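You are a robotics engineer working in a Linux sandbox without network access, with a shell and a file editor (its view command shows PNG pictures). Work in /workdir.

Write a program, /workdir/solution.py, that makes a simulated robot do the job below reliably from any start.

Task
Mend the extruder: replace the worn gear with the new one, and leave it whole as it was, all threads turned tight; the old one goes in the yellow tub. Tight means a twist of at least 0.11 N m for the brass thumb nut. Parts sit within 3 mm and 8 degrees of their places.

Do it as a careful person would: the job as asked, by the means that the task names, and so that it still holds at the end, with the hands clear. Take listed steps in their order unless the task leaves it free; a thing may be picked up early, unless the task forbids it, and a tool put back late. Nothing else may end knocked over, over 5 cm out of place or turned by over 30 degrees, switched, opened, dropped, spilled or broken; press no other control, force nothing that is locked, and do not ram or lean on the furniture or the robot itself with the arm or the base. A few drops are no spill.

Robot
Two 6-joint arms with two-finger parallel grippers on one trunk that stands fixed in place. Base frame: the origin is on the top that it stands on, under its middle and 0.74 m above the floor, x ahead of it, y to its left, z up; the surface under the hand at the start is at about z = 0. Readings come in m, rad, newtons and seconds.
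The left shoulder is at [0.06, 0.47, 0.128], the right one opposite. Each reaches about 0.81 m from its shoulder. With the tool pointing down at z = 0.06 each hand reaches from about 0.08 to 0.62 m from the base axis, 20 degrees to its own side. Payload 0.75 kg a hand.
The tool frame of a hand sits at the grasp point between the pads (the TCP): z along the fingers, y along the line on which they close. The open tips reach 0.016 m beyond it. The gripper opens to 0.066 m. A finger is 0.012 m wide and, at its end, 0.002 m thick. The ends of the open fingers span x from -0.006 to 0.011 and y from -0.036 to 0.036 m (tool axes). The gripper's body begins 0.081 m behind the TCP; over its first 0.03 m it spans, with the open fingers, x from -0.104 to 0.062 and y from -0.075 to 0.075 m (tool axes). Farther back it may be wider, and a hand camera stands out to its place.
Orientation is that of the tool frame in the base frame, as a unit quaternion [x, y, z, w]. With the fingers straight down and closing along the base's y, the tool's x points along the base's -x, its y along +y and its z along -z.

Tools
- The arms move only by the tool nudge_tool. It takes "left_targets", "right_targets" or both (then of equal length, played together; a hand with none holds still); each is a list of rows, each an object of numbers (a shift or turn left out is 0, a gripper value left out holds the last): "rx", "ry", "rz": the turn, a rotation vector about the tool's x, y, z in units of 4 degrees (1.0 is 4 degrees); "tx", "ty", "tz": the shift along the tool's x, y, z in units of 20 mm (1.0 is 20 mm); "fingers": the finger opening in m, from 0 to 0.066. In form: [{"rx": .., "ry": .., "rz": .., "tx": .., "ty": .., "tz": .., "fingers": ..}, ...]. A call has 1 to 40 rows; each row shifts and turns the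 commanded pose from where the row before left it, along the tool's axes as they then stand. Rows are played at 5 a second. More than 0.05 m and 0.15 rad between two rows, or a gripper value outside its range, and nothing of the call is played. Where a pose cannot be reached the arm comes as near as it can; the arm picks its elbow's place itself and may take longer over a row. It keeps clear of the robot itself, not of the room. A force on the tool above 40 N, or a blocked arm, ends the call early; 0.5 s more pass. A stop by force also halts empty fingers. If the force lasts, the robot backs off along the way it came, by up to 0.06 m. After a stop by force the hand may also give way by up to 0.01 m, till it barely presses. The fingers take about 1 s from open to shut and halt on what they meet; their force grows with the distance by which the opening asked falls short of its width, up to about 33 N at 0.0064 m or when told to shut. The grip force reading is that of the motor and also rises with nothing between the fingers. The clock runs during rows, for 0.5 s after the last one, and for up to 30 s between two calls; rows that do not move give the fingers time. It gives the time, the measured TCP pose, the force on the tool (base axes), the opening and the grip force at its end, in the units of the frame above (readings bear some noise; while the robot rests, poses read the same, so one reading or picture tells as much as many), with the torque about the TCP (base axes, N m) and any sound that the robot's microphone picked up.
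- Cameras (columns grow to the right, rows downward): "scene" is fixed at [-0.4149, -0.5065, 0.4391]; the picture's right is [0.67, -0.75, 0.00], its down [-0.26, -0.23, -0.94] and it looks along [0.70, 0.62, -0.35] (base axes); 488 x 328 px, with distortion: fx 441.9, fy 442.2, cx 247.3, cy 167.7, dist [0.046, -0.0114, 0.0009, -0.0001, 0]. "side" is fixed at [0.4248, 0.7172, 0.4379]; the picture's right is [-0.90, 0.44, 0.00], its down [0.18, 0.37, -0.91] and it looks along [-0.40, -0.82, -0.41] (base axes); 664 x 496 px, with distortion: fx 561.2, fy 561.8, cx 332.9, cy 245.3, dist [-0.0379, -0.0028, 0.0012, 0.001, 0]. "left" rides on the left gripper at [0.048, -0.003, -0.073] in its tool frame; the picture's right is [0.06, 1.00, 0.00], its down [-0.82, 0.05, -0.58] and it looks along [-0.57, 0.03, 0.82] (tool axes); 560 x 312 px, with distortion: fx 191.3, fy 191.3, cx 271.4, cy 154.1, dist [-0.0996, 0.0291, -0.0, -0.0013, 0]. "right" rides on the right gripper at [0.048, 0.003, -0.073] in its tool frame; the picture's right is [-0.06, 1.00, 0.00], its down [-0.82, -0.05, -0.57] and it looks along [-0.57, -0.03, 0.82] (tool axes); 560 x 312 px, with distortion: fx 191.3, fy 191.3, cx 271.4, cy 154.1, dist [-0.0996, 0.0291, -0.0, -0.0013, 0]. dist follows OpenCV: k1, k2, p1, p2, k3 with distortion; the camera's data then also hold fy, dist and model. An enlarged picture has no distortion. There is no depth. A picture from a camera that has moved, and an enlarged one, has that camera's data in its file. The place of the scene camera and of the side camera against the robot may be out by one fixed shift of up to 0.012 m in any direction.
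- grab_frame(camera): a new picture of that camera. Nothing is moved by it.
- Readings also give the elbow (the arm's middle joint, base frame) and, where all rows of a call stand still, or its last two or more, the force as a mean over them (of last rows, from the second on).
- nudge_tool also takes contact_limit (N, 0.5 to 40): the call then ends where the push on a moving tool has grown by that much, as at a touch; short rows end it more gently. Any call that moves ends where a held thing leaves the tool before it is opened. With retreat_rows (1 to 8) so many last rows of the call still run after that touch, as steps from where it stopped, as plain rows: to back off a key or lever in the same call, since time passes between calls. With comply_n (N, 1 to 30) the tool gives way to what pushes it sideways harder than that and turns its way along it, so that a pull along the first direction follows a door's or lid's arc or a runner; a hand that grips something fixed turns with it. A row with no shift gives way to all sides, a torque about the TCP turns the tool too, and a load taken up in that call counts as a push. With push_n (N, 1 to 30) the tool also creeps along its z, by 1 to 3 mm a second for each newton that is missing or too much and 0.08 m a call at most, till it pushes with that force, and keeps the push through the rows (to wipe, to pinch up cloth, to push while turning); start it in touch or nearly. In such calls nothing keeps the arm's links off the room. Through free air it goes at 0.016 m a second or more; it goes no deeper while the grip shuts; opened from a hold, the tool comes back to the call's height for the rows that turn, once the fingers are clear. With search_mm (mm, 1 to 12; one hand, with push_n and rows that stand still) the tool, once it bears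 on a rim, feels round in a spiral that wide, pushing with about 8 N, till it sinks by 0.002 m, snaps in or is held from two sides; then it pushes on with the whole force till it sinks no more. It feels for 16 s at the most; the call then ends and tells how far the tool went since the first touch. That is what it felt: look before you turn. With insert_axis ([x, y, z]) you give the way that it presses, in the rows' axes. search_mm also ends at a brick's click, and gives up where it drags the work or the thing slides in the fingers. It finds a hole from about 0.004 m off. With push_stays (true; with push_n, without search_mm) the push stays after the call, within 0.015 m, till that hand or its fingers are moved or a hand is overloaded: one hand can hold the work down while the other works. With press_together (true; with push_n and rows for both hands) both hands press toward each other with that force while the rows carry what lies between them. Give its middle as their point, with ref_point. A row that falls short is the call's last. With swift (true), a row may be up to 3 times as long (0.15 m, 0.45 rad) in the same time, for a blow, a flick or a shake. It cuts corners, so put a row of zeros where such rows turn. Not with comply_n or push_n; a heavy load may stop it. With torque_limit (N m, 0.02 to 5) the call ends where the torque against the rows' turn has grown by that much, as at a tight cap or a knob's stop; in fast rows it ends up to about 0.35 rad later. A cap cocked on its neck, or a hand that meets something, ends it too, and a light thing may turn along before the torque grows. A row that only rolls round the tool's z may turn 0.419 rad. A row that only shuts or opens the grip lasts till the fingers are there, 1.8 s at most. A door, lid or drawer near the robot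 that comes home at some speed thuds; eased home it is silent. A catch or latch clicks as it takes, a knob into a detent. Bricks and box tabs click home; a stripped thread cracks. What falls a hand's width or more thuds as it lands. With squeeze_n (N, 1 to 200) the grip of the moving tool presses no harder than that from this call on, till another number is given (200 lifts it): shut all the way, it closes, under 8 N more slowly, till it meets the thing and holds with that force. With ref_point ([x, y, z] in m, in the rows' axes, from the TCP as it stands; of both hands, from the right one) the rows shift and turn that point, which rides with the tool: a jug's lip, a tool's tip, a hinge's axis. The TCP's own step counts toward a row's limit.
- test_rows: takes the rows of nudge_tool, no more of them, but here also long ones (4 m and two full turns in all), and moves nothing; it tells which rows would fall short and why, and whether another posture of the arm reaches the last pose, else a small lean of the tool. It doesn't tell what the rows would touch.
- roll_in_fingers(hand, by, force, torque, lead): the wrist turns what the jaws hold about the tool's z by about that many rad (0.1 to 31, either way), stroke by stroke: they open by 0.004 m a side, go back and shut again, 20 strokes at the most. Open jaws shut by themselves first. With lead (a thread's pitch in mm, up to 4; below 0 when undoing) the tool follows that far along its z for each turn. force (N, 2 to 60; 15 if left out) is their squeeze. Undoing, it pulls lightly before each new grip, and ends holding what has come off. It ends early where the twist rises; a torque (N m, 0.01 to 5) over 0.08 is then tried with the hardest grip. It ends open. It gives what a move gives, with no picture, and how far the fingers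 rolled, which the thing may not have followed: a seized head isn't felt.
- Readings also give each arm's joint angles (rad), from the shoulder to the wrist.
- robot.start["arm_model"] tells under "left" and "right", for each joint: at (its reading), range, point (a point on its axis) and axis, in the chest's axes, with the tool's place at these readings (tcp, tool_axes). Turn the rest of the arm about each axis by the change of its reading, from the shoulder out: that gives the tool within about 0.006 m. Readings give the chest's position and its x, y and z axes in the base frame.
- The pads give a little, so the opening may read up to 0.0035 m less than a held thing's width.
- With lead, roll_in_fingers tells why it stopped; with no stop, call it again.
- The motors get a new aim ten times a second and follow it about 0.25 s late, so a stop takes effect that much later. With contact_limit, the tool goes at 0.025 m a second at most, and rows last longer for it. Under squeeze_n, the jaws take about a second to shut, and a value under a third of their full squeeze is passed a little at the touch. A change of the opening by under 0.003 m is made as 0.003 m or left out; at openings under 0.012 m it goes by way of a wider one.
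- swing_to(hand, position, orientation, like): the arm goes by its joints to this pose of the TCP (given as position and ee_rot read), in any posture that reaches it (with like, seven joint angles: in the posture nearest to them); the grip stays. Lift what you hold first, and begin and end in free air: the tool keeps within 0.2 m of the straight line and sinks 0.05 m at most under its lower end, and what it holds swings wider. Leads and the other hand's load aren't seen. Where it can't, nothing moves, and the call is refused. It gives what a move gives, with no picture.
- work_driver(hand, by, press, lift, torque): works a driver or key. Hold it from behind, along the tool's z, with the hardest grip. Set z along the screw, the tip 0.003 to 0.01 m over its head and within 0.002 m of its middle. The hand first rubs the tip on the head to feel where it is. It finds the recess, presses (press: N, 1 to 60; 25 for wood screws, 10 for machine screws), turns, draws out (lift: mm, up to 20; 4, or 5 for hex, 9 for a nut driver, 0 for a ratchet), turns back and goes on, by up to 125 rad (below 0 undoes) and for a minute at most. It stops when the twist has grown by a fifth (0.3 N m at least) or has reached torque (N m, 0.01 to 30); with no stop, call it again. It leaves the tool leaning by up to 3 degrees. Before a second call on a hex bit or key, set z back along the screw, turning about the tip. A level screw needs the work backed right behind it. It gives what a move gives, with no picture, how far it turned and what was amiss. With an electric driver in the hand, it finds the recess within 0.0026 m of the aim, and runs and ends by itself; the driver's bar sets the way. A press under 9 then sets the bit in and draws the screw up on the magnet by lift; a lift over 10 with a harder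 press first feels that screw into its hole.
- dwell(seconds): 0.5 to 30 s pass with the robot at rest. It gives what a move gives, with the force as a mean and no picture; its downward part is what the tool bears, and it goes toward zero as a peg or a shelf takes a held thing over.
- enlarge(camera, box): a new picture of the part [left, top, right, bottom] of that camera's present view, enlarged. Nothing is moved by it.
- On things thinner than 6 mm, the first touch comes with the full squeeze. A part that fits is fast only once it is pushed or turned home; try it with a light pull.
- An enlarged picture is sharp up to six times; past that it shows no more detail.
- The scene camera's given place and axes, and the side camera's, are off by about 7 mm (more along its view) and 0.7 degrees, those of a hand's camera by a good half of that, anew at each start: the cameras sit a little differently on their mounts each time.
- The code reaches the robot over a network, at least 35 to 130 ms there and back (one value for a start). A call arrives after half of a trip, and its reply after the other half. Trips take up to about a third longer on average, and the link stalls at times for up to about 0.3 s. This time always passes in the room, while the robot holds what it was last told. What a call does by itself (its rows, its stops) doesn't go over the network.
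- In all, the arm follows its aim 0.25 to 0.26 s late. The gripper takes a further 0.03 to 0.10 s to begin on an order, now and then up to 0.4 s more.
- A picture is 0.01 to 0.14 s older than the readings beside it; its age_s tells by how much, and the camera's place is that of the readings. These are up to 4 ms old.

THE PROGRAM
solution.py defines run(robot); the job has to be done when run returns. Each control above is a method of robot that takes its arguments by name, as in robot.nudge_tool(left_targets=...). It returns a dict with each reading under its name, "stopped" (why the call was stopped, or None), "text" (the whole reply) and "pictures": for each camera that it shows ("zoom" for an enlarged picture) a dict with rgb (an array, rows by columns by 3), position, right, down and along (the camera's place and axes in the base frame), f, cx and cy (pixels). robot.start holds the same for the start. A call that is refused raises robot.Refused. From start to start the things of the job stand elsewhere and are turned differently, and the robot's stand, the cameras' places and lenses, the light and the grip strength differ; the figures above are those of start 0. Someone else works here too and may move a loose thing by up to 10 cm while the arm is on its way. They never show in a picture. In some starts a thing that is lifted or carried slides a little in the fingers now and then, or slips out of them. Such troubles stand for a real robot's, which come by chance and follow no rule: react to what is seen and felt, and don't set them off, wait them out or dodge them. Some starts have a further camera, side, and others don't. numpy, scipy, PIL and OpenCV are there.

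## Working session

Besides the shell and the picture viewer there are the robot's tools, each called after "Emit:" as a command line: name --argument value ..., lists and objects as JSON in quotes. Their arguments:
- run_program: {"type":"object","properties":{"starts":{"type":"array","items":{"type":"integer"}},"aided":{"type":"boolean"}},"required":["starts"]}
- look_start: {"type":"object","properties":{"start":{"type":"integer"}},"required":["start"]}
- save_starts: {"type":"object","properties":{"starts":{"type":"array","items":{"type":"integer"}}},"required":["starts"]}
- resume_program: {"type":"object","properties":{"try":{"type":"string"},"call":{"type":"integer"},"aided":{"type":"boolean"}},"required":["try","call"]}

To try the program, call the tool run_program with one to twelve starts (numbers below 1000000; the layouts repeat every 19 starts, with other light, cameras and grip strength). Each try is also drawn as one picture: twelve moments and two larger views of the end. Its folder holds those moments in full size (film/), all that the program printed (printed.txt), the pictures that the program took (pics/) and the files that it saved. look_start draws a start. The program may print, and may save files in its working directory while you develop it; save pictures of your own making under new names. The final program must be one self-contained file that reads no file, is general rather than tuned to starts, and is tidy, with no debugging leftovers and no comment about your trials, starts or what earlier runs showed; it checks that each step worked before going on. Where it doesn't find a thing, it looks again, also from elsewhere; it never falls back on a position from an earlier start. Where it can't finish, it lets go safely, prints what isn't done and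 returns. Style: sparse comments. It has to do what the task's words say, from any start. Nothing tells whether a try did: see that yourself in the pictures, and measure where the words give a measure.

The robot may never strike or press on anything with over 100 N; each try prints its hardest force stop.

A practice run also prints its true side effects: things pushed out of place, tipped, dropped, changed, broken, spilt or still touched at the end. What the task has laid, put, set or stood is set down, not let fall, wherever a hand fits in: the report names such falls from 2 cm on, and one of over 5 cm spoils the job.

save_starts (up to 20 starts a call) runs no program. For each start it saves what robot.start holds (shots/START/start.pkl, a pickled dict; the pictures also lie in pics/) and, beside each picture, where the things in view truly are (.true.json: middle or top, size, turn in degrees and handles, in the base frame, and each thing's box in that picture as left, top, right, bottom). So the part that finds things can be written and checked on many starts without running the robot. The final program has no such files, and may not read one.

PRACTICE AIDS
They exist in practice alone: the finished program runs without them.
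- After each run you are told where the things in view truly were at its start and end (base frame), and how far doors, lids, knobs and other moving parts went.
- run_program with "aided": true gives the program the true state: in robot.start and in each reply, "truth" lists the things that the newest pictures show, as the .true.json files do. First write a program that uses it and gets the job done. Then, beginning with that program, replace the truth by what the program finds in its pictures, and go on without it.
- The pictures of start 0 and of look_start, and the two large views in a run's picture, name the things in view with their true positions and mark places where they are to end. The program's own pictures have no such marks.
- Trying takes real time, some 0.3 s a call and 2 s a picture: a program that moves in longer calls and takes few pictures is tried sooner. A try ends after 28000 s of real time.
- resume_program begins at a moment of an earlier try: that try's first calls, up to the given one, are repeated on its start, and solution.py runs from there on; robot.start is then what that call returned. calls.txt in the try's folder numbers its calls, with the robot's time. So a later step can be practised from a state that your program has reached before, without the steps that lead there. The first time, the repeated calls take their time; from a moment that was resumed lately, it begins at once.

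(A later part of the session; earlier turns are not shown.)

```bash
cd /workdir && cat src/f_job.py
```

```text
# ---------------------------------------------------------------- the job

TRAVEL = 150.0
LOOKOUTS = [(200, 220), (200, 390), (110, 250), (290, 250)]
STROKE, THREAD, PITCH = 330.0, 2200.0, 0.7
TIGHT = ((1, 0.25), (3, 0.17), (8, 0.135))

# Doubts of a guessed pose: across, up (mm), tilt, yaw (degrees).
UNKNOWN, ROUGH, NEARBY, CLOSE = (24, 15, 4, 90), (18, 4, 1, 12), (8, 3, 0.6, 3), (5, 2, 0.4, 2)


class Part:
    """A part, its home on the stand and how it is gripped; `place` is where it lies loose."""

    def __init__(self, model, home, grip, width, opening, forward=3.0, aside=0.0):
        self.model, self.name, self.home = model, model.name, home
        self.grip, self.width, self.opening, self.forward, self.aside = grip, width, opening, forward, aside
        self.place = self.heading = None

    def tool_at(self, t, heading, above=0.0):
        """The tool's pose for gripping the part at t; the heading is in the room."""
        return t @ turn(heading - yaw_of(t)) @ shift(self.forward, 0, self.grip + above) @ FLIP


class Job:
    def __init__(self, robot):
        self.arms = [Arm(robot, side) for side in ("left", "right")]
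        self.nuts = [Part(NUT, shift(*s, 98), 21.5, 18.6, 38, forward=0) for s in STUDS]
        self.plates = [Part(SINK, shift(z=70), 18, 41, 58), Part(FAN, shift(z=82), 18.5, 41.4, 58),
                       Part(GUARD, shift(z=92), 17.8, 41.4, 58)]
        self.worn, self.new = [Part(model, shift(z=52), 24, 11.2, 24, aside=33) for model in (WORN, NEW)]
        self.mounted = [self.worn] + self.plates + self.nuts
        self.table = Table()
        self.stand = self.dish = self.tub = self.relay = None
        self.active = None
        self.done = 0

    # ---- moving

    def use(self, arm):
        """Only one hand at a time works over the table."""
        if self.active not in (None, arm):
            self.park(self.active)
        self.active = arm

    def park(self, arm):
        self.travel(arm, downward((200, 390 * arm.sign, 280), -90 * arm.sign))

    def travel(self, arm, target):
        """Up, across above everything, and down."""
        here, way = arm.tool, []
        if apart(here, target) > 12 or abs(wrap(yaw_of(here @ FLIP) - yaw_of(target @ FLIP))) > 15:
            if here[2, 3] < TRAVEL - 4:
                arm.move(shift(z=TRAVEL - here[2, 3]) @ here, step=10)
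            arm.unwind()
            if target[2, 3] < TRAVEL - 4:
                way = [shift(z=TRAVEL - target[2, 3]) @ target]
        for t in way + [target]:
            arm.move(t, step=25 if t[2, 3] > TRAVEL - 5 else 10)

    def over(self, t, heading, back, height):
        return shift(*t[:2, 3], height) @ turn(heading) @ shift(-back) @ FLIP

    def facing(self, arm, t, period=180):
        """The heading along t's x that suits the arm best."""
        natural = arm.heading_to(t[:3, 3])
        return natural + wrap(yaw_of(t) - natural, period)

    # ---- looking

    def stand_model(self):
        return stand_model([(part.model, part.home) for part in self.mounted])

    def sight(self, arm, model, guess, doubt):
        view = arm.look(apply(guess, model.corners(doubt[0] + 3)))
        return match(view, model, guess, doubt, arm.load_boxes())

    def find(self, arm, model, guess, radius, doubt=ROUGH, allowed=lambda t: True, first=()):
        """Searches round the guess, from one viewpoint after another."""
        heading = arm.heading_to(guess[:3, 3])
        near = [self.over(guess, heading + aside, back, 250)
                for aside, back in ((0, 100), (0, 20), (0, 170), (45, 100), (-45, 100))]
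        yaws = np.arange(0, model.period or 1, 10)
        for viewpoint in list(first) + near + self.lookouts(arm):
            if not arm.reaches(viewpoint):
                continue
            self.travel(arm, viewpoint)
            view = arm.look(apply(guess, model.corners(radius)))
            for score, t in search(view, upright(guess), model.outline, radius, model.step, yaws, 4):
                if score > 0.28 and allowed(t):
                    seen = self.sight(arm, model, t, doubt)
                    if seen is not None:
                        return seen
        raise Trouble(f"the {model.name} is nowhere to be seen")

    def lookouts(self, arm):
        return [downward((x, y * arm.sign, 280), -90 * arm.sign) for x, y in LOOKOUTS]

    def see_stand(self, arm, doubt=NEARBY):
        """Updates the stand's pose from where the hand is; tells whether it was seen."""
        seen = self.sight(arm, self.stand_model(), self.stand, doubt)
        if seen is not None:
            self.stand = seen if arm.load else arm.level(seen)
        return seen is not None

    def go_to_stand(self, arm, pose_for):
        """Travels to a pose that depends on the stand's, until the stand is seen where it was expected."""
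        self.use(arm)
        for _ in range(4):
            before = self.stand
            self.travel(arm, pose_for())
            if not self.see_stand(arm, ROUGH):
                seen = self.find(arm, self.stand_model(), self.stand, 130, (18, 4, 1, 90))
                self.stand = seen @ turn(180 * round(wrap(yaw_of(before) - yaw_of(seen)) / 180))
            elif apart(before, self.stand) < 8:
                return
        raise Trouble("the extruder doesn't stay in its place")

    def survey(self):
        for arm in self.arms:
            self.park(arm)
        for arm in self.arms:
            arm.calibrate()
            first = self.stand
            guess, radius = (shift(220, 0), 210) if first is None else (first, 110)
            seen = self.find(arm, self.stand_model(), guess, radius, UNKNOWN, first=self.lookouts(arm)[:1])
            self.stand = arm.level(seen)
            for aside in (40, -40, 0):
                heading = arm.heading_to(self.stand[:3, 3]) + aside
                viewpoint = self.over(self.stand, heading, 60, 200)
                viewpoint = viewpoint if arm.reaches(viewpoint) else self.over(self.stand, heading, 140, 200)
                if arm.reaches(viewpoint):
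                    self.travel(arm, viewpoint)
                    self.see_stand(arm, (24, 8, 3, 8))
            if first is not None:
                self.stand = self.stand @ turn(180 * round(wrap(yaw_of(first) - yaw_of(self.stand)) / 180))
                if apart(first, self.stand) < 30:
                    self.stand = arm.rebase(first[:2, 3] - self.stand[:2, 3]) @ self.stand
            self.table.low |= self.table.box(self.stand, (80, 65))
            for lookout in self.lookouts(arm)[:2]:
                self.travel(arm, lookout)
                self.table.add_view(arm.picture())
        self.dish, self.tub = self.find_tray(DISH), self.find_tray(TUB)
        self.new.place = self.dish @ shift(z=4)
        if not all(arm.works_at(self.stand) for arm in self.arms):
            self.relay = self.spot_for(self.new, self.arms)

    def find_tray(self, model):
        for arm in self.arms[::1 if model is DISH else -1]:
            self.use(arm)
            try:
                seen = self.find(arm, model, shift(220, 250 * arm.sign), 200, first=self.lookouts(arm)[1::-1],
                                 allowed=lambda t: apart(t, self.stand) > 80)
            except Trouble:
                continue
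            self.table.low |= self.table.box(seen, 80)
            return upright(seen)
        raise Trouble(f"the {model.name} is nowhere to be seen")

    def spot_for(self, part, arms):
        """A bare place for the part near the stand, which these hands reach."""
        table = self.table
        tall = table.tall() | table.disc(self.stand, 36)
        blocked = tall | ~table.bare & table.low | table.box(self.stand, (68, 53))
        blocked |= table.box(self.dish, 62) | table.box(self.tub, 62)
        for other in self.nuts + self.plates + [self.worn, self.new]:
            if other.place is not None and other is not part:
                blocked |= table.box(other.place, other.model.half + 2)
        if self.relay is not None and len(arms) == 1:
            blocked |= table.disc(self.relay, 32)
        span = (max(part.model.half + 4, 16), part.opening / 2 + 12)
        spots = table.spots(blocked, tall, span, arms[0].heading_to)
        spots.sort(key=lambda s: apart(s[0], self.stand) - 8 * min(s[1], 15))
        for t, _ in spots:
            if all(arm.works_at(t) for arm in arms):
                return t
        raise Trouble(f"no free place for the {part.name}")

    # ---- handling

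    def grip(self, arm, part, at):
        """Shuts the fingers on the part, which lies at that pose."""
        arm.fingers(0)
        if abs(arm.width - part.width) > 2.5:
            arm.fingers(part.opening)
            return False
        held = inv(arm.tool) @ at
        held[1, 3] = 0
        arm.load, arm.held = part, held
        return True

    def release(self, arm):
        part, at = arm.load, arm.tool @ arm.held
        arm.load = None
        arm.fingers(part.opening)
        return at

    def check_load(self, arm, view=None):
        """Looks how the part sits in the fingers."""
        part, guess = arm.load, arm.tool @ arm.held
        view = view or arm.look(apply(guess, part.model.corners(8)))
        seen = match(view, part.model, guess, (5, 2.5, 4, 1) if part.model.period else (5, 1.5, 0.3, 0))
        if seen is not None:
            arm.held = inv(arm.tool) @ seen
        return seen is not None

    def take_off(self, arm, part):
        """Takes a plate or the gear off the stand."""
        heading = lambda: self.facing(arm, self.stand) + part.aside
        tool = lambda above: part.tool_at(self.stand @ part.home, heading(), above)
        arm.fingers(part.opening)
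        for _ in range(3):
            self.go_to_stand(arm, lambda: tool(TRAVEL - part.home[2, 3] - part.grip))
            arm.move(tool(16), step=10)
            if not self.see_stand(arm):
                continue
            arm.settle(tool(13), 1.2)
            arm.descend(tool(0))
            if self.grip(arm, part, self.stand @ part.home):
                self.mounted.remove(part)
                arm.move(shift(z=(STUD_TOP if part.model.period else SHAFT_TOP) + 6 - part.home[2, 3]) @ arm.tool,
                         step=3, free=False)
                return
        raise Trouble(f"the {part.name} can't be gripped")

    def set_down(self, arm, spot):
        """Sets the held part down, its x along the spot's, which is the hand's heading."""
        part = arm.load
        self.travel(arm, part.tool_at(spot, yaw_of(spot), TRAVEL - part.grip - spot[2, 3]))
        self.check_load(arm)
        rest = spot @ turn(yaw_of(arm.tool @ arm.held) - yaw_of(spot)) @ inv(arm.held)
        arm.move(shift(z=10) @ rest, step=12)
        arm.move(shift(z=-3) @ rest, step=3, free=False)
        part.place, part.heading = upright(self.release(arm)), yaw_of(spot)
        arm.move(shift(z=30) @ arm.tool, step=8)
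        seen = self.sight(arm, part.model, part.place, NEARBY)
        if seen is not None:
            part.place = upright(seen)

    def pick_up(self, arm, part):
        """Takes a part that lies loose."""
        self.use(arm)
        arm.fingers(part.opening)
        model = part.model

        def tool(above):
            natural = arm.heading_to(part.place[:3, 3])
            heading = natural if part.heading is None else natural + wrap(part.heading - natural, 180)
            if model.period:
                heading += wrap(yaw_of(part.place) - heading, model.period)
            return part.tool_at(part.place, heading, above)

        for _ in range(5):
            for above, doubt in ((70, ROUGH), (model.height + 6, NEARBY)):
                self.travel(arm, tool(above))
                seen = self.sight(arm, model, part.place, doubt)
                if seen is None:
                    part.place = upright(self.find(arm, model, part.place, 120, allowed=self.in_the_open))
                    break
                part.place = upright(seen)
            else:
                arm.settle(tool(model.height + 2), 1.2)
                arm.descend(tool(0))
                if self.grip(arm, part, part.place):
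                    part.place = None
                    arm.move(shift(z=30) @ arm.tool, step=8)
                    self.check_load(arm)
                    return
        raise Trouble(f"the {part.name} can't be picked up")

    def in_the_open(self, t):
        return self.table.gaps(self.table.tall(), t[:3, 3]) > 0

    def put_on(self, arm, part):
        """Lowers the held part over the studs or the shaft and lets it go."""
        tip = SHAFT_TOP if part.model is NEW else STUD_TOP
        rest = part.home[2, 3] + (THREAD / 360 * PITCH if part.model is NUT else 0)

        def tool(height):
            t = self.stand @ shift(*part.home[:2, 3], height)
            heading = self.facing(arm, self.stand) + part.aside
            own = yaw_of(downward((0, 0, 0), heading) @ arm.held) - yaw_of(t)
            return t @ turn(180 * round(own / 180) if part.model.period else own) @ inv(arm.held)

        def down_to(height):
            at = (inv(self.stand) @ arm.tool @ arm.held)[:3, 3]
            return at[2] < height and np.linalg.norm(at[:2] - part.home[:2, 3]) < 2.2

        for _ in range(12):
            self.go_to_stand(arm, lambda: tool(TRAVEL - part.grip))
            arm.move(tool(tip + 8), step=10)
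            self.check_load(arm)
            if not self.see_stand(arm, CLOSE) or not arm.settle(tool(tip + 3), 0.7, 1.5):
                continue
            arm.move(tool(tip - 5.5), step=3, free=False)
            if not down_to(tip - 1.4):
                continue
            if part.model is not NUT:
                arm.move(tool(rest - 2), step=3, free=False)
                if not down_to(rest + 3):
                    continue
            self.release(arm)
            self.mounted.append(part)
            arm.move(shift(z=20) @ arm.tool, step=8)
            seen = self.sight(arm, part.model, self.stand @ shift(*part.home[:2, 3], rest), NEARBY)
            return
        raise Trouble(f"the {part.name} doesn't go on")

    # ---- nuts

    def wind(self, arm, nut, raised, start):
        """Rolls the open hand to the start of a stroke and grips the nut, which stands so much above its seat."""
        arm.load = None
        arm.send(arm.rest_rows() + [{"fingers": nut.opening / 1000}] + arm.roll_rows(start - arm.roll))
        nut.home[2, 3] = 98 + raised
        for _ in range(3):
            if not self.see_stand(arm):
                self.above_nut(arm, nut)
                arm.send(arm.rest_rows() + arm.roll_rows(start - arm.roll))
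                continue
            target = nut.tool_at(self.stand @ nut.home, yaw_of(arm.tool @ FLIP), -0.25 * raised)
            if arm.tool[2, 3] > target[2, 3] + 15:
                arm.move(shift(z=10) @ target, step=8)
                continue
            arm.settle(target, 0.85)
            if self.grip(arm, nut, self.stand @ nut.home):
                return
        raise Trouble("the thumb nut can't be gripped")

    def above_nut(self, arm, nut):
        self.go_to_stand(arm, lambda: nut.tool_at(self.stand @ nut.home, self.facing(arm, self.stand), 28))

    def unscrew(self, arm, nut):
        arm.fingers(nut.opening)
        self.above_nut(arm, nut)
        for stroke in range(11):
            self.wind(arm, nut, min(stroke * STROKE, THREAD) / 360 * PITCH, STROKE / 2)
            arm.send(arm.roll_rows(-STROKE))
            if (stroke + 1) * STROKE > THREAD:
                before = arm.tool[2, 3]
                arm.move(shift(z=3) @ arm.tool, step=2, free=False)
                if arm.tool[2, 3] > before + 1.5:
                    self.mounted.remove(nut)
                    arm.move(shift(z=12) @ arm.tool, step=4)
                    return
        raise Trouble("a thumb nut doesn't come off")

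    def screw_on(self, arm, nut):
        """Turns the nut down until the twist stays well above that of its free run."""
        turned, idle = 0.0, []
        for _ in range(12):
            self.wind(arm, nut, max(THREAD - turned, 0) / 360 * PITCH, -STROKE / 2)
            end, twists = turned + STROKE, [0.0]
            while turned < end:
                step = min(5 if twists[-1] > 0.05 else max(THREAD - 300 - turned, 12), end - turned)
                arm.send(arm.roll_rows(step))
                turned += step
                twists.append(-arm.twist - np.median(idle) if len(idle) >= 4 else 0.0)
                if twists[-1] < 0.05:
                    idle.append(-arm.twist)
                if any(len(twists) > n and min(np.mean(twists[-n:]), twists[-1] + 0.03) > level for n, level in TIGHT):
                    nut.home[2, 3] = 98
                    self.release(arm)
                    arm.move(shift(z=30) @ arm.tool, step=8)
                    return
        raise Trouble("a thumb nut doesn't turn tight")

    # ---- the steps

    def nearest(self, t):
        return min(self.arms, key=lambda arm: arm.distance_to(t[:3, 3]))

    def hand_over(self, arm, other):
        """Passes the held part to the other hand by way of the table."""
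        part = arm.load
        self.set_down(arm, self.spot_for(part, [arm, other]))
        self.pick_up(other, part)

    def recover(self, arm, part):
        """Finds a part that has slipped out of the fingers."""
        arm.fingers(part.opening)
        self.travel(arm, shift(z=max(TRAVEL - arm.tool[2, 3], 0)) @ arm.tool)
        guess, part.place, part.heading = part.place, None, None
        if apart(guess, self.stand) < 40:
            self.go_to_stand(arm, lambda: self.over(self.stand, self.facing(arm, self.stand), 0, TRAVEL))
            seen = self.sight(arm, part.model, self.stand @ part.home, (5, 6, 2, 3))
            if seen is not None:
                self.mounted.append(part)
                return
        part.place = upright(self.find(arm, part.model, shift(z=-guess[2, 3]) @ guess, 120, allowed=self.in_the_open))

    def persist(self, step, part):
        for _ in range(6):
            try:
                return step(part)
            except Dropped:
                self.recover(self.active, part)
        raise Trouble(f"the {part.name} keeps slipping")

    def fetch(self, part, arm):
        """Gets the part into that hand, if need be by way of the other."""
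        at = self.stand if part in self.mounted else part.place
        first = arm if arm.works_at(at) else self.nearest(at)
        if part not in self.mounted:
            self.pick_up(first, part)
        elif part.model is NUT:
            self.unscrew(first, part)
        else:
            self.take_off(first, part)
        if first is not arm:
            self.hand_over(first, arm)

    def lay_aside(self, part):
        arm = self.nearest(self.stand)
        self.fetch(part, arm)
        self.set_down(arm, self.spot_for(part, [arm]))

    def discard(self, part):
        arm = self.nearest(self.tub)
        self.fetch(part, arm)
        self.set_down(arm, shift(*self.tub[:2, 3], 4) @ turn(arm.heading_to(self.tub[:3, 3])))

    def mount(self, part):
        arm = self.nearest(self.stand)
        if part not in self.mounted:
            if not arm.works_at(part.place) and self.nearest(part.place).works_at(self.stand):
                arm = self.nearest(part.place)
            self.fetch(part, arm)
            self.put_on(arm, part)
        if part.model is NUT:
            self.screw_on(arm, part)

    def steps(self):
        return ([self.survey] + [partial(self.persist, self.lay_aside, part) for part in self.nuts + self.plates[::-1]]
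                + [partial(self.persist, self.discard, self.worn)]
                + [partial(self.persist, self.mount, part) for part in [self.new] + self.plates + self.nuts[::-1]]
                + [lambda: self.park(self.active)])


def run(robot):
    for step in Job(robot).steps():
        step()
```

```bash
cd /workdir && cat src/b_vision.py src/c_models.py src/e_table.py
```

```text
# ---------------------------------------------------------------- edge fitting

# Colour weights under which the inner side of an edge is the brighter one.
GREEN, BLUE, RED, BRASS = (-1, 1, 0), (-1.5, 0, 1.5), (1.2, -1.2, 0), (0.55, 0, -1)
GOLD = (0.13, 0.9, -1.4)
DARK, LIGHT, EITHER = (-0.25, -0.25, -0.25), (0.25, 0.25, 0.25), (0, 0, 0)
NEAR, FAR, GRAZING = 1, -1, 2


class View:
    """One picture and its lens."""

    def __init__(self, picture):
        self.rgb = picture["rgb"]
        self.smooth = cv2.GaussianBlur(self.rgb.astype(np.float32), (0, 0), 0.7)
        self.f = picture["f"]
        self.centre = np.array([picture["cx"], picture["cy"]])
        self.dist = picture.get("dist")
        axes = np.array([picture["right"], picture["down"], picture["along"]]).T
        self.pose = pose(Rotation.from_matrix(axes).as_matrix(), 1000 * np.array(picture["position"]))

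    def project(self, points):
        x = points[..., :2] / np.maximum(points[..., 2:], 1e-3)
        if self.dist is not None:
            k1, k2, p1, p2 = self.dist[:4]
            a, b = x[..., :1], x[..., 1:]
            r2 = np.minimum(a * a + b * b, 4)
            x = x * (1 + k1 * r2 + k2 * r2 * r2) + np.concatenate(
                [2 * p1 * a * b + p2 * (r2 + 2 * a * a), p1 * (r2 + 2 * b * b) + 2 * p2 * a * b], -1)
        return np.clip(x * self.f + self.centre, -2e4, 2e4)

    def inside(self, pixels, margin=3):
        size = np.array(self.rgb.shape[1::-1])
        return ((pixels >= margin) & (pixels < size - 1 - margin)).all(-1)

    def sample(self, pixels):
        m = pixels.astype(np.float32)
        return cv2.remap(self.smooth, m[..., 0], m[..., 1], cv2.INTER_LINEAR, borderMode=cv2.BORDER_REPLICATE)


def edge(points, outward, tangents, colour, facing=0):
    """Rows of point, tangent, outward direction, colour weights and facing.

    With a facing, a point counts only while its outward side is turned that way to the camera."""
    n = len(points)
    return np.c_[points, np.broadcast_to(tangents, (n, 3)), np.broadcast_to(outward, (n, 3)),
                 np.broadcast_to(colour, (n, 3)), np.full(n, facing)]


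def line(a, b, outward, colour, count, facing=0):
    a, b = np.array(a, float), np.array(b, float)
    return edge(a + np.outer((np.arange(count) + 0.5) / count, b - a), outward, unit(b - a), colour, facing)


def rectangle(centre, half, colour, counts, cut=0.0, facing=0):
    (x, y, z), (w, h) = centre, half
    sides = []
    for s in (1, -1):
        sides.append(line((x - w + cut, y + s * h, z), (x + w - cut, y + s * h, z), (0, s, 0), colour, counts[0], facing))
        sides.append(line((x + s * w, y - h + cut, z), (x + s * w, y + h - cut, z), (s, 0, 0), colour, counts[1], facing))
    return np.vstack(sides)


def ring(centre, radius, colour, count, facing=0):
    a = (np.arange(count) + 0.5) * 2 * np.pi / count
    out = np.c_[np.cos(a), np.sin(a), 0 * a]
    return edge(np.array(centre) + radius * out, out, np.cross(UP, out), colour, facing)


def block(centre, half, bottom, colour, counts, cut):
    """The outline of a block: its top edges, and its bottom edges where a side shows."""
    return np.vstack([rectangle(centre, half, colour, counts, cut, FAR),
                      rectangle((*centre[:2], bottom), half, colour, counts, cut, NEAR)])


def pillar(centre, radius, heights, colour):
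    """The two sides of an upright cylinder's outline."""
    edges = np.vstack([ring((*centre, z), radius, colour, 16, GRAZING) for z in heights])
    edges[:, 3:6] = UP
    return edges


def negative(colour):
    return tuple(-c for c in colour)


def moved(edges, t):
    out = edges.copy()
    out[:, :3] = apply(t, edges[:, :3])
    out[:, 3:6], out[:, 6:9] = edges[:, 3:6] @ t[:3, :3].T, edges[:, 6:9] @ t[:3, :3].T
    return out


def behind(points, eye, boxes):
    """Which points the boxes (pose, low corner, high corner) hide from the eye."""
    hidden = np.zeros(len(points), bool)
    for t, low, high in boxes:
        p = apply(inv(t), points)
        d = apply(inv(t), eye) - p
        d[np.abs(d) < 1e-9] = 1e-9
        a, b = (np.array(low) - p) / d, (np.array(high) - p) / d
        near, far = np.minimum(a, b).max(1), np.maximum(a, b).min(1)
        hidden |= (far > np.maximum(near, 0.003)) & (near < 1)
    return hidden


def faces(edges, towards):
    turned = (unit(towards[..., :2]) * edges[:, 6:8]).sum(-1)
    return np.where(edges[:, 12] == GRAZING, np.abs(turned) < 0.195, edges[:, 12] * turned >= 0)


def visible(view, t, edges, boxes=(), mask=None):
    points, eye = edges[:, :3], inv(t)[:3, 3]
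    seen = apply(t, points)
    pixels = view.project(seen)
    ok = view.inside(pixels) & (seen[:, 2] > 5) & faces(edges, eye - points) & ~behind(points, eye, boxes)
    if mask is not None:
        u, v = pixels[ok].round().astype(int).T
        ok[ok] = mask[v, u] == 0
    return ok


def contrast(inner, outer, weights):
    step = inner - outer
    return np.where(weights.any(-1), (step * weights).sum(-1), 0.25 * np.abs(step).sum(-1))


def find_edges(view, t, edges, reach):
    """Searches across each edge point; gives the normals, the places found and their weights."""
    points = edges[:, :3]
    pixels = view.project(apply(t, points))
    along = unit(view.project(apply(t, points + 0.1 * edges[:, 3:6])) - pixels)
    normal = along[:, ::-1] * (-1, 1)
    outward = view.project(apply(t, points + 0.1 * edges[:, 6:9])) - pixels
    normal *= np.where((normal * outward).sum(1) < 0, -1, 1)[:, None]
    steps = np.arange(-reach - 2, reach + 2.01, 0.5)
    across = pixels[:, None] + steps[None, :, None] * normal[:, None]
    colours = sum(view.sample(across + a * along[:, None]) for a in (-1.5, 0, 1.5)) / 3
    colours /= colours.max(2).mean(1)[:, None, None] + 20
    drop, steps = contrast(colours[:, :-4], colours[:, 4:], edges[:, None, 9:12]), steps[2:-2]
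    peaks = np.where((drop[:, 1:-1] >= drop[:, :-2]) & (drop[:, 1:-1] >= drop[:, 2:]), drop[:, 1:-1], 0)
    i = 1 + (peaks * np.exp(-0.5 * (steps[1:-1] / reach) ** 2)).argmax(1)
    rows = np.arange(len(i))
    a, b, c = drop[rows, i - 1], drop[rows, i], drop[rows, i + 1]
    offset = steps[i] + 0.5 * np.clip(0.5 * (a - c) / np.minimum(a - 2 * b + c, -1e-6), -1, 1)
    strength = peaks[rows, i - 1]
    return normal, pixels + normal * offset[:, None], np.clip(strength / 0.12, 0, 1) * (strength > 0.03)


def pixel_jacobian(view, t, points, normal):
    base = view.project(apply(t, points))
    slope = np.stack([((view.project(apply(t, points + 0.01 * e)) - base) * normal).sum(1) / 0.01
                      for e in np.eye(3)], 1)
    return base, np.c_[slope, np.cross(points, slope)]


class Fit:
    """Fits a model's pose in the camera to (view, edges, mask) sets that share that camera.

    The prior gives the spread of the guess, in mm and degrees about the model's origin;
    rough is how far a knurled outline departs from the model's."""

    def __init__(self, sets, guess, reaches, prior, boxes=(), rough=0.0, start=None):
        t = guess if start is None else start
        slack = rough * sets[0][0].f / guess[2, 3]
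        stiffness = np.diag(1 / np.r_[prior[:3], np.radians(prior[3:])] ** 2)
        self.pose, self.share, self.count = guess, 0.0, 0
        for reach in reaches:
            found = []
            for view, edges, mask in sets:
                edges = edges[visible(view, t, edges, boxes, mask)]
                if len(edges):
                    found.append((view, edges, *find_edges(view, t, edges, reach + round(slack))))
            if not found:
                return
            for step in range(4):
                scale = max(0.7, reach / 2 * 0.7 ** step) + 2 * slack
                matrix = stiffness * scale ** 2
                vector = -matrix @ to_vec(inv(guess) @ t)
                good = []
                for view, edges, normal, target, weight in found:
                    pixels, jacobian = pixel_jacobian(view, t, edges[:, :3], normal)
                    miss = ((target - pixels) * normal).sum(1)
                    w = weight / (1 + (miss / scale) ** 2) ** 2
                    matrix += jacobian.T @ (jacobian * w[:, None])
                    vector += jacobian.T @ (w * miss)
                    good.append((weight > 0) & (np.abs(miss) < 1.5 + slack))
                t = t @ from_vec(np.linalg.solve(matrix, vector))
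        self.pose, self.found, self.good = t, found, np.concatenate(good)
        self.share, self.count = self.good.mean(), self.good.sum()


def grid_of(*axes):
    return np.stack(np.meshgrid(*axes, indexing="ij"), -1).reshape(-1, len(axes))


def spread(half, step):
    return np.arange(-half, half + step / 2, step)


def edge_scores(view, t, edges, shifts, gap, mask):
    """How well the edges lie on the picture under each of the shifts (model axes), from 0 to 1."""
    scores = []
    for some in np.array_split(shifts, len(shifts) // 2000 + 1):
        points = edges[None, :, :3] + some[:, None]
        inner = view.project(apply(t, points - gap * edges[:, 6:9]))
        outer = view.project(apply(t, points + gap * edges[:, 6:9]))
        a, b = view.sample(inner), view.sample(outer)
        score = np.clip(4 * contrast(a, b, edges[:, 9:12]) / ((a.max(2) + b.max(2)) / 2 + 20), -0.4, 1)
        due = faces(edges, inv(t)[:3, 3] - points)
        seen = due & view.inside(inner) & view.inside(outer)
        if mask is not None:
            middle = ((inner + outer) / 2).astype(np.float32)
            seen &= cv2.remap(mask, middle[..., 0], middle[..., 1], cv2.INTER_NEAREST) == 0
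        scores.append((score * seen).sum(1) / np.maximum(due.sum(1), 1))
    return np.concatenate(scores)


def search(view, guess, edges, radius, step, yaws, count=1):
    """The likeliest poses within the radius of the guess, as (score, pose), the best first."""
    edges = edges[::len(edges) // 160 + 1]
    apart = max(25, np.abs(edges[:, :2]).max())
    shifts = grid_of(spread(radius, step), spread(radius, step), [0])
    scores = np.array([edge_scores(view, inv(view.pose) @ guess, moved(edges, turn(yaw)), shifts, 0.75 * step, view.mask)
                       for yaw in yaws])
    best, found = scores.max(0), []
    for _ in range(count):
        i = best.argmax()
        found.append((best[i], guess @ shift(*shifts[i]) @ turn(yaws[scores[:, i].argmax()])))
        best[np.linalg.norm(shifts - shifts[i], axis=1) < apart] = -1
    return found


def match(view, model, guess, doubt, hiding=()):
    """The model's pose in the picture, or None. The doubt is that of the guess: across, up, tilt and yaw.

    Hiding lists boxes, placed in the room, that stand before it."""
    across, up, tilt, yaw = doubt
    boxes = model.boxes + [(inv(guess) @ t, low, high) for t, low, high in hiding]
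    outline = model.outline[~behind(model.outline[:, :3], (inv(guess) @ view.pose)[:3, 3], boxes)]
    if len(outline) < 10:
        return None
    step = np.clip(across / 8, 0.75, model.step)
    yaws = spread(min(yaw, model.period / 2), 4) if model.period and yaw >= 4 else [0]
    t = inv(view.pose) @ search(view, guess, outline, across, step, yaws)[0][1]
    prior = (across, across, up, tilt, tilt, yaw if model.period else 0.01)
    reach = np.clip((step + 0.3 * up + 0.01 * tilt * model.height) * view.f / t[2, 3], 5, 16)
    fit = Fit([(view, model.outline, view.mask)], t, np.round(np.geomspace(reach, 4, 4)), prior, boxes, model.rough)
    fit = Fit([(view, model.edges, view.mask)], t, (4, 3, 3), prior, boxes, model.rough, fit.pose)
    return view.pose @ fit.pose if fit.share > 0.65 and fit.count > model.least else None


# ---------------------------------------------------------------- shapes

def finger_edges(width):
    edges = []
    for s in (1, -1):
        y = s * width / 2
        edges += [line((7.25, y, 16.1), (-0.75, y - 0.14 * s, 15.9), (0, -s, 0), DARK, 6),
                  line((8.7, y + 2.94 * s, 13.55), (14.35, y + 15.2 * s, -14.45), (1, 0, 1), DARK, 14),
                  line((-2.43, y + 0.1 * s, 13.55), (-18.4, y + 4.62 * s, -30.45), (0, -s, 0), DARK, 14)]
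    return np.vstack(edges)


FINGER_PIECES = [
    [(8.6, -0.4, 16.5), (8.6, 2.4, 16.5), (-2, -0.6, 16.5), (20, 27, -40), (-31, 7.6, -66), (20, 30, -66)],
    [(20, 4, -30), (20, 70, -30), (30, 3, -43), (30, 70, -43), (20, 4, -66), (20, 70, -66)]]


def hull_mask(view, point_sets):
    mask = np.zeros(view.rgb.shape[:2], np.uint8)
    for points in point_sets:
        cv2.fillConvexPoly(mask, cv2.convexHull(view.project(points).round().astype(np.int32)), 1)
    return cv2.dilate(mask, np.ones((7, 7), np.uint8))


def finger_outline(width):
    return [(np.array(piece) + (0, width / 2, 0)) * (1, s, 1) for piece in FINGER_PIECES for s in (1, -1)]


def joined(*edges):
    return np.vstack(edges)


def wall_line(half, z, colour, count):
    """A level line round an upright square block; the colour is that below it."""
    edges = rectangle((0, 0, z), (half, half), colour, (count, count), 6, NEAR)
    edges[:, 6:9] = 0.05 * edges[:, 6:9] + UP
    return edges


STUDS = [(15.5, 15.5), (-15.5, -15.5)]
HOLES = STUDS + [(15.5, -15.5), (-15.5, 15.5)]
STUD_TOP, SHAFT_TOP = 106.0, 66.0


class Model:
    """What a thing looks like. Its origin is in the middle of its underside.

    The outline serves for searching, in steps of at most `step`; it repeats every `period` degrees (0: round)."""

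    def __init__(self, name, half, height, period, step, outline, details=(), boxes=(), rough=0.0, least=25):
        self.name, self.half, self.height, self.period, self.step = name, half, height, period, step
        self.outline, self.edges = outline, joined(outline, *details)
        self.boxes, self.rough, self.least = list(boxes), rough, least

    def corners(self, margin=0.0):
        side = self.half + margin
        return grid_of((-side, side), (-side, side), (0, self.height))


SINK = Model("heat sink", 21, 12, 180, 1.25, joined(
    *[ring((*h, 10.9), 4.52, LIGHT, 12) for h in HOLES], *[ring((*h, 10.8), 2.43, DARK, 12) for h in HOLES],
    *[rectangle((0, 4.87 * i, 11.35), (21.05 if abs(i) < 2 else 10.06, 0.93), LIGHT, (5, 1), 0.75)
      for i in range(-4, 5)]), least=70)
FAN = Model("fan", 21, 10, 90, 4, joined(block((0, 0, 9.05), (20.91, 20.91), -0.3, DARK, (16, 16), 4),
                                         ring((0, 0, 8.9), 8.07, LIGHT, 24)),
            [ring((0, 0, 8.9), 2.29, BLUE, 12)], least=45)
GUARD = Model("guard", 21, 6, 180, 4, block((0, 0, 5.47), (20.85, 20.85), 0.15, GREEN, (16, 16), 4),
              [rectangle((0, 4.98 * i, 6), ((16.8, 15.8, 10.8, 8.8)[abs(i)], 1.41), negative(GREEN), (6, 1), 1)
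               for i in range(-3, 4)], least=60)
NUT = Model("thumb nut", 10, 13, 0, 3, joined(ring((0, 0, 12.3), 9.6, BRASS, 96, FAR),
                                              ring((0, 0, 4.2), 9.6, BRASS, 96, NEAR)), rough=0.4, least=40)
WORN = Model("worn gear", 6, 16, 0, 3, joined(ring((0, 0, 15), 6.17, BLUE, 64, FAR),
                                              ring((0, 0, 5.7), 6.17, BLUE, 64, NEAR),
                                              pillar((0, 0), 6.17, (7, 9, 11, 13), BLUE)))
NEW = Model("new gear", 6, 16, 0, 3, joined(ring((0, 0, 16), 5.7, GOLD, 96, FAR),
                                            ring((0, 0, 0.2), 6.05, GOLD, 48, NEAR),
                                            pillar((0, 0), 6.05, np.arange(1, 16, 2), GOLD)), rough=0.35, least=28)
TUB = Model("yellow tub", 60, 30, 90, 7, block((0, 0, 29), (60, 60), 2, BRASS, (16, 16), 12), rough=1.0, least=35)
DISH = Model("dish", 60, 12, 90, 7, rectangle((0, 0, 11), (60, 60), negative(BRASS), (16, 16), 12), rough=1.0, least=35)

CLAMPS = (26.42, -26.42)
STAND_OUTLINE = joined(rectangle((0, 0, 9.1), (65.38, 50.32), BLUE, (30, 24), 4, FAR),
                       *[block((x, 0, 28.6), (4.57, 13.87), 10, RED, (4, 12), 1.5) for x in CLAMPS])
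STAND_DETAILS = joined(*[ring((x, 0, 31.1), 0.95, DARK, 6) for x in CLAMPS],
                       rectangle((0, 0, 48.8), (21.03, 21.03), negative(BLUE), (12, 12), 5, FAR),
                       wall_line(21.03, 41.3, DARK, 12))
POST_DETAILS = joined(*[ring((*s, 69.3), 5.4, EITHER, 16, FAR) for s in STUDS],
                      *[pillar(s, 5.4, (60, 63, 66, 69), EITHER) for s in STUDS])
STUD_DETAILS = joined(*[pillar(s, 1.74, np.arange(74, 93, 2), EITHER) for s in STUDS])


def stand_model(mounted):
    """The stand with the motor and these (model, pose) pairs on it."""
    outline, details = [STAND_OUTLINE], [STAND_DETAILS, STUD_DETAILS]
    boxes = [(np.eye(4), (-20.3, -20.3, 10), (20.3, 20.3, 48.3))]
    boxes += [(shift(*s), (-1.1, -1.1, 70), (1.1, 1.1, STUD_TOP)) for s in STUDS]
    plates = [(model, t) for model, t in mounted if model.period]
    for model, t in plates[-1:] + [m for m in mounted if m[0] is NUT]:
        edges = moved(model.edges[::3 if model is NUT else 1], t)
        first = len(model.outline) if model in (FAN, GUARD) else 0
        outline.append(edges[:first])
        details.append(edges[first:])
        boxes.append((t, (-6.7, -6.7, 4.5), (6.7, 6.7, 12)) if model is NUT else
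                     (t, (-20.3, -20.3, 70 - t[2, 3]), (20.3, 20.3, model.height - 1.4)))
    if not plates:
        details.append(POST_DETAILS)
    return Model("extruder", 66, 111, 180, 7, joined(*outline), details, boxes, least=60)


# ---------------------------------------------------------------- free places

class Table:
    """A map of where the table top is bare, and of the low things on it."""

    CORNER, CELL, SHAPE = np.array([-200.0, -600.0]), 5.0, (160, 240)

    def __init__(self):
        cells = self.CORNER + self.CELL * grid_of(*map(np.arange, self.SHAPE))
        self.points = np.c_[cells, np.zeros(len(cells))].reshape(*self.SHAPE, 3)
        self.bare = np.zeros(self.SHAPE, bool)
        self.low = np.zeros(self.SHAPE, bool)

    def add_view(self, view):
        tone = np.log(cv2.GaussianBlur(view.smooth, (0, 0), 1.0) + 4)
        tone[..., :2] -= tone[..., 2:]
        seen = apply(inv(view.pose), self.points)
        pixels = view.project(seen)
        ok = view.inside(pixels) & (seen[..., 2] > 0)
        u, v = pixels[ok].round().astype(int).T
        clear = view.mask[v, u] == 0
        ok[ok], tone = clear, tone[v, u][clear]
        usual = tone[np.linalg.norm(self.points[ok][:, :2] - view.pose[:2, 3], axis=1) < 300]
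        red, green, light = (tone - np.median(usual[usual[:, 0] > np.percentile(usual[:, 0], 40)], axis=0)).T
        self.bare[ok] |= (red > -0.1) & (red < 0.25) & (np.abs(green - 0.65 * red) < 0.07) & (light > -0.7)

    def box(self, t, half):
        return (np.abs(apply(inv(t), self.points)[..., :2]) < half).all(-1)

    def disc(self, t, radius):
        return np.linalg.norm(self.points[..., :2] - t[:2, 3], axis=-1) < radius

    def tall(self):
        """Whatever is neither bare table nor known to be low, and the robot's trunk."""
        unknown = cv2.morphologyEx(np.uint8(~self.bare & ~self.low), cv2.MORPH_OPEN, np.ones((3, 3), np.uint8))
        return (unknown > 0) | self.disc(np.eye(4), 52)

    def gaps(self, blocked, points):
        """How far the points are from the nearest blocked cell."""
        distance = self.CELL * cv2.distanceTransform(np.uint8(~blocked), cv2.DIST_L2, 5)
        index = ((points[..., :2] - self.CORNER) / self.CELL).round().astype(int).clip(0, np.array(self.SHAPE) - 1)
        return distance[index[..., 0], index[..., 1]]

    def spots(self, blocked, tall, span, heading_at):
        """Free places with headings for the hand, and how much room each has to spare.

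        The span is the half size of a part with the open fingers beside it."""
        at = self.points[::3, ::3].reshape(-1, 3)
        at = at[self.gaps(blocked, at) > min(span)]
        places = [shift(*p) @ turn(heading_at(p) + aside) for p in at for aside in (0, 30, -30, 60, -60)]
        if not places:
            return []
        fingers = grid_of(np.linspace(-span[0], span[0], 5), np.linspace(-span[1], span[1], 7), [0])
        body = grid_of(np.linspace(-62, 104, 10), np.linspace(-75, 75, 9), [0])
        room = np.minimum(self.gaps(blocked, np.array([apply(t, fingers) for t in places])).min(1),
                          self.gaps(tall, np.array([apply(t, body) for t in places])).min(1))
        return [(t, spare) for t, spare in zip(places, room) if spare > 0]
```

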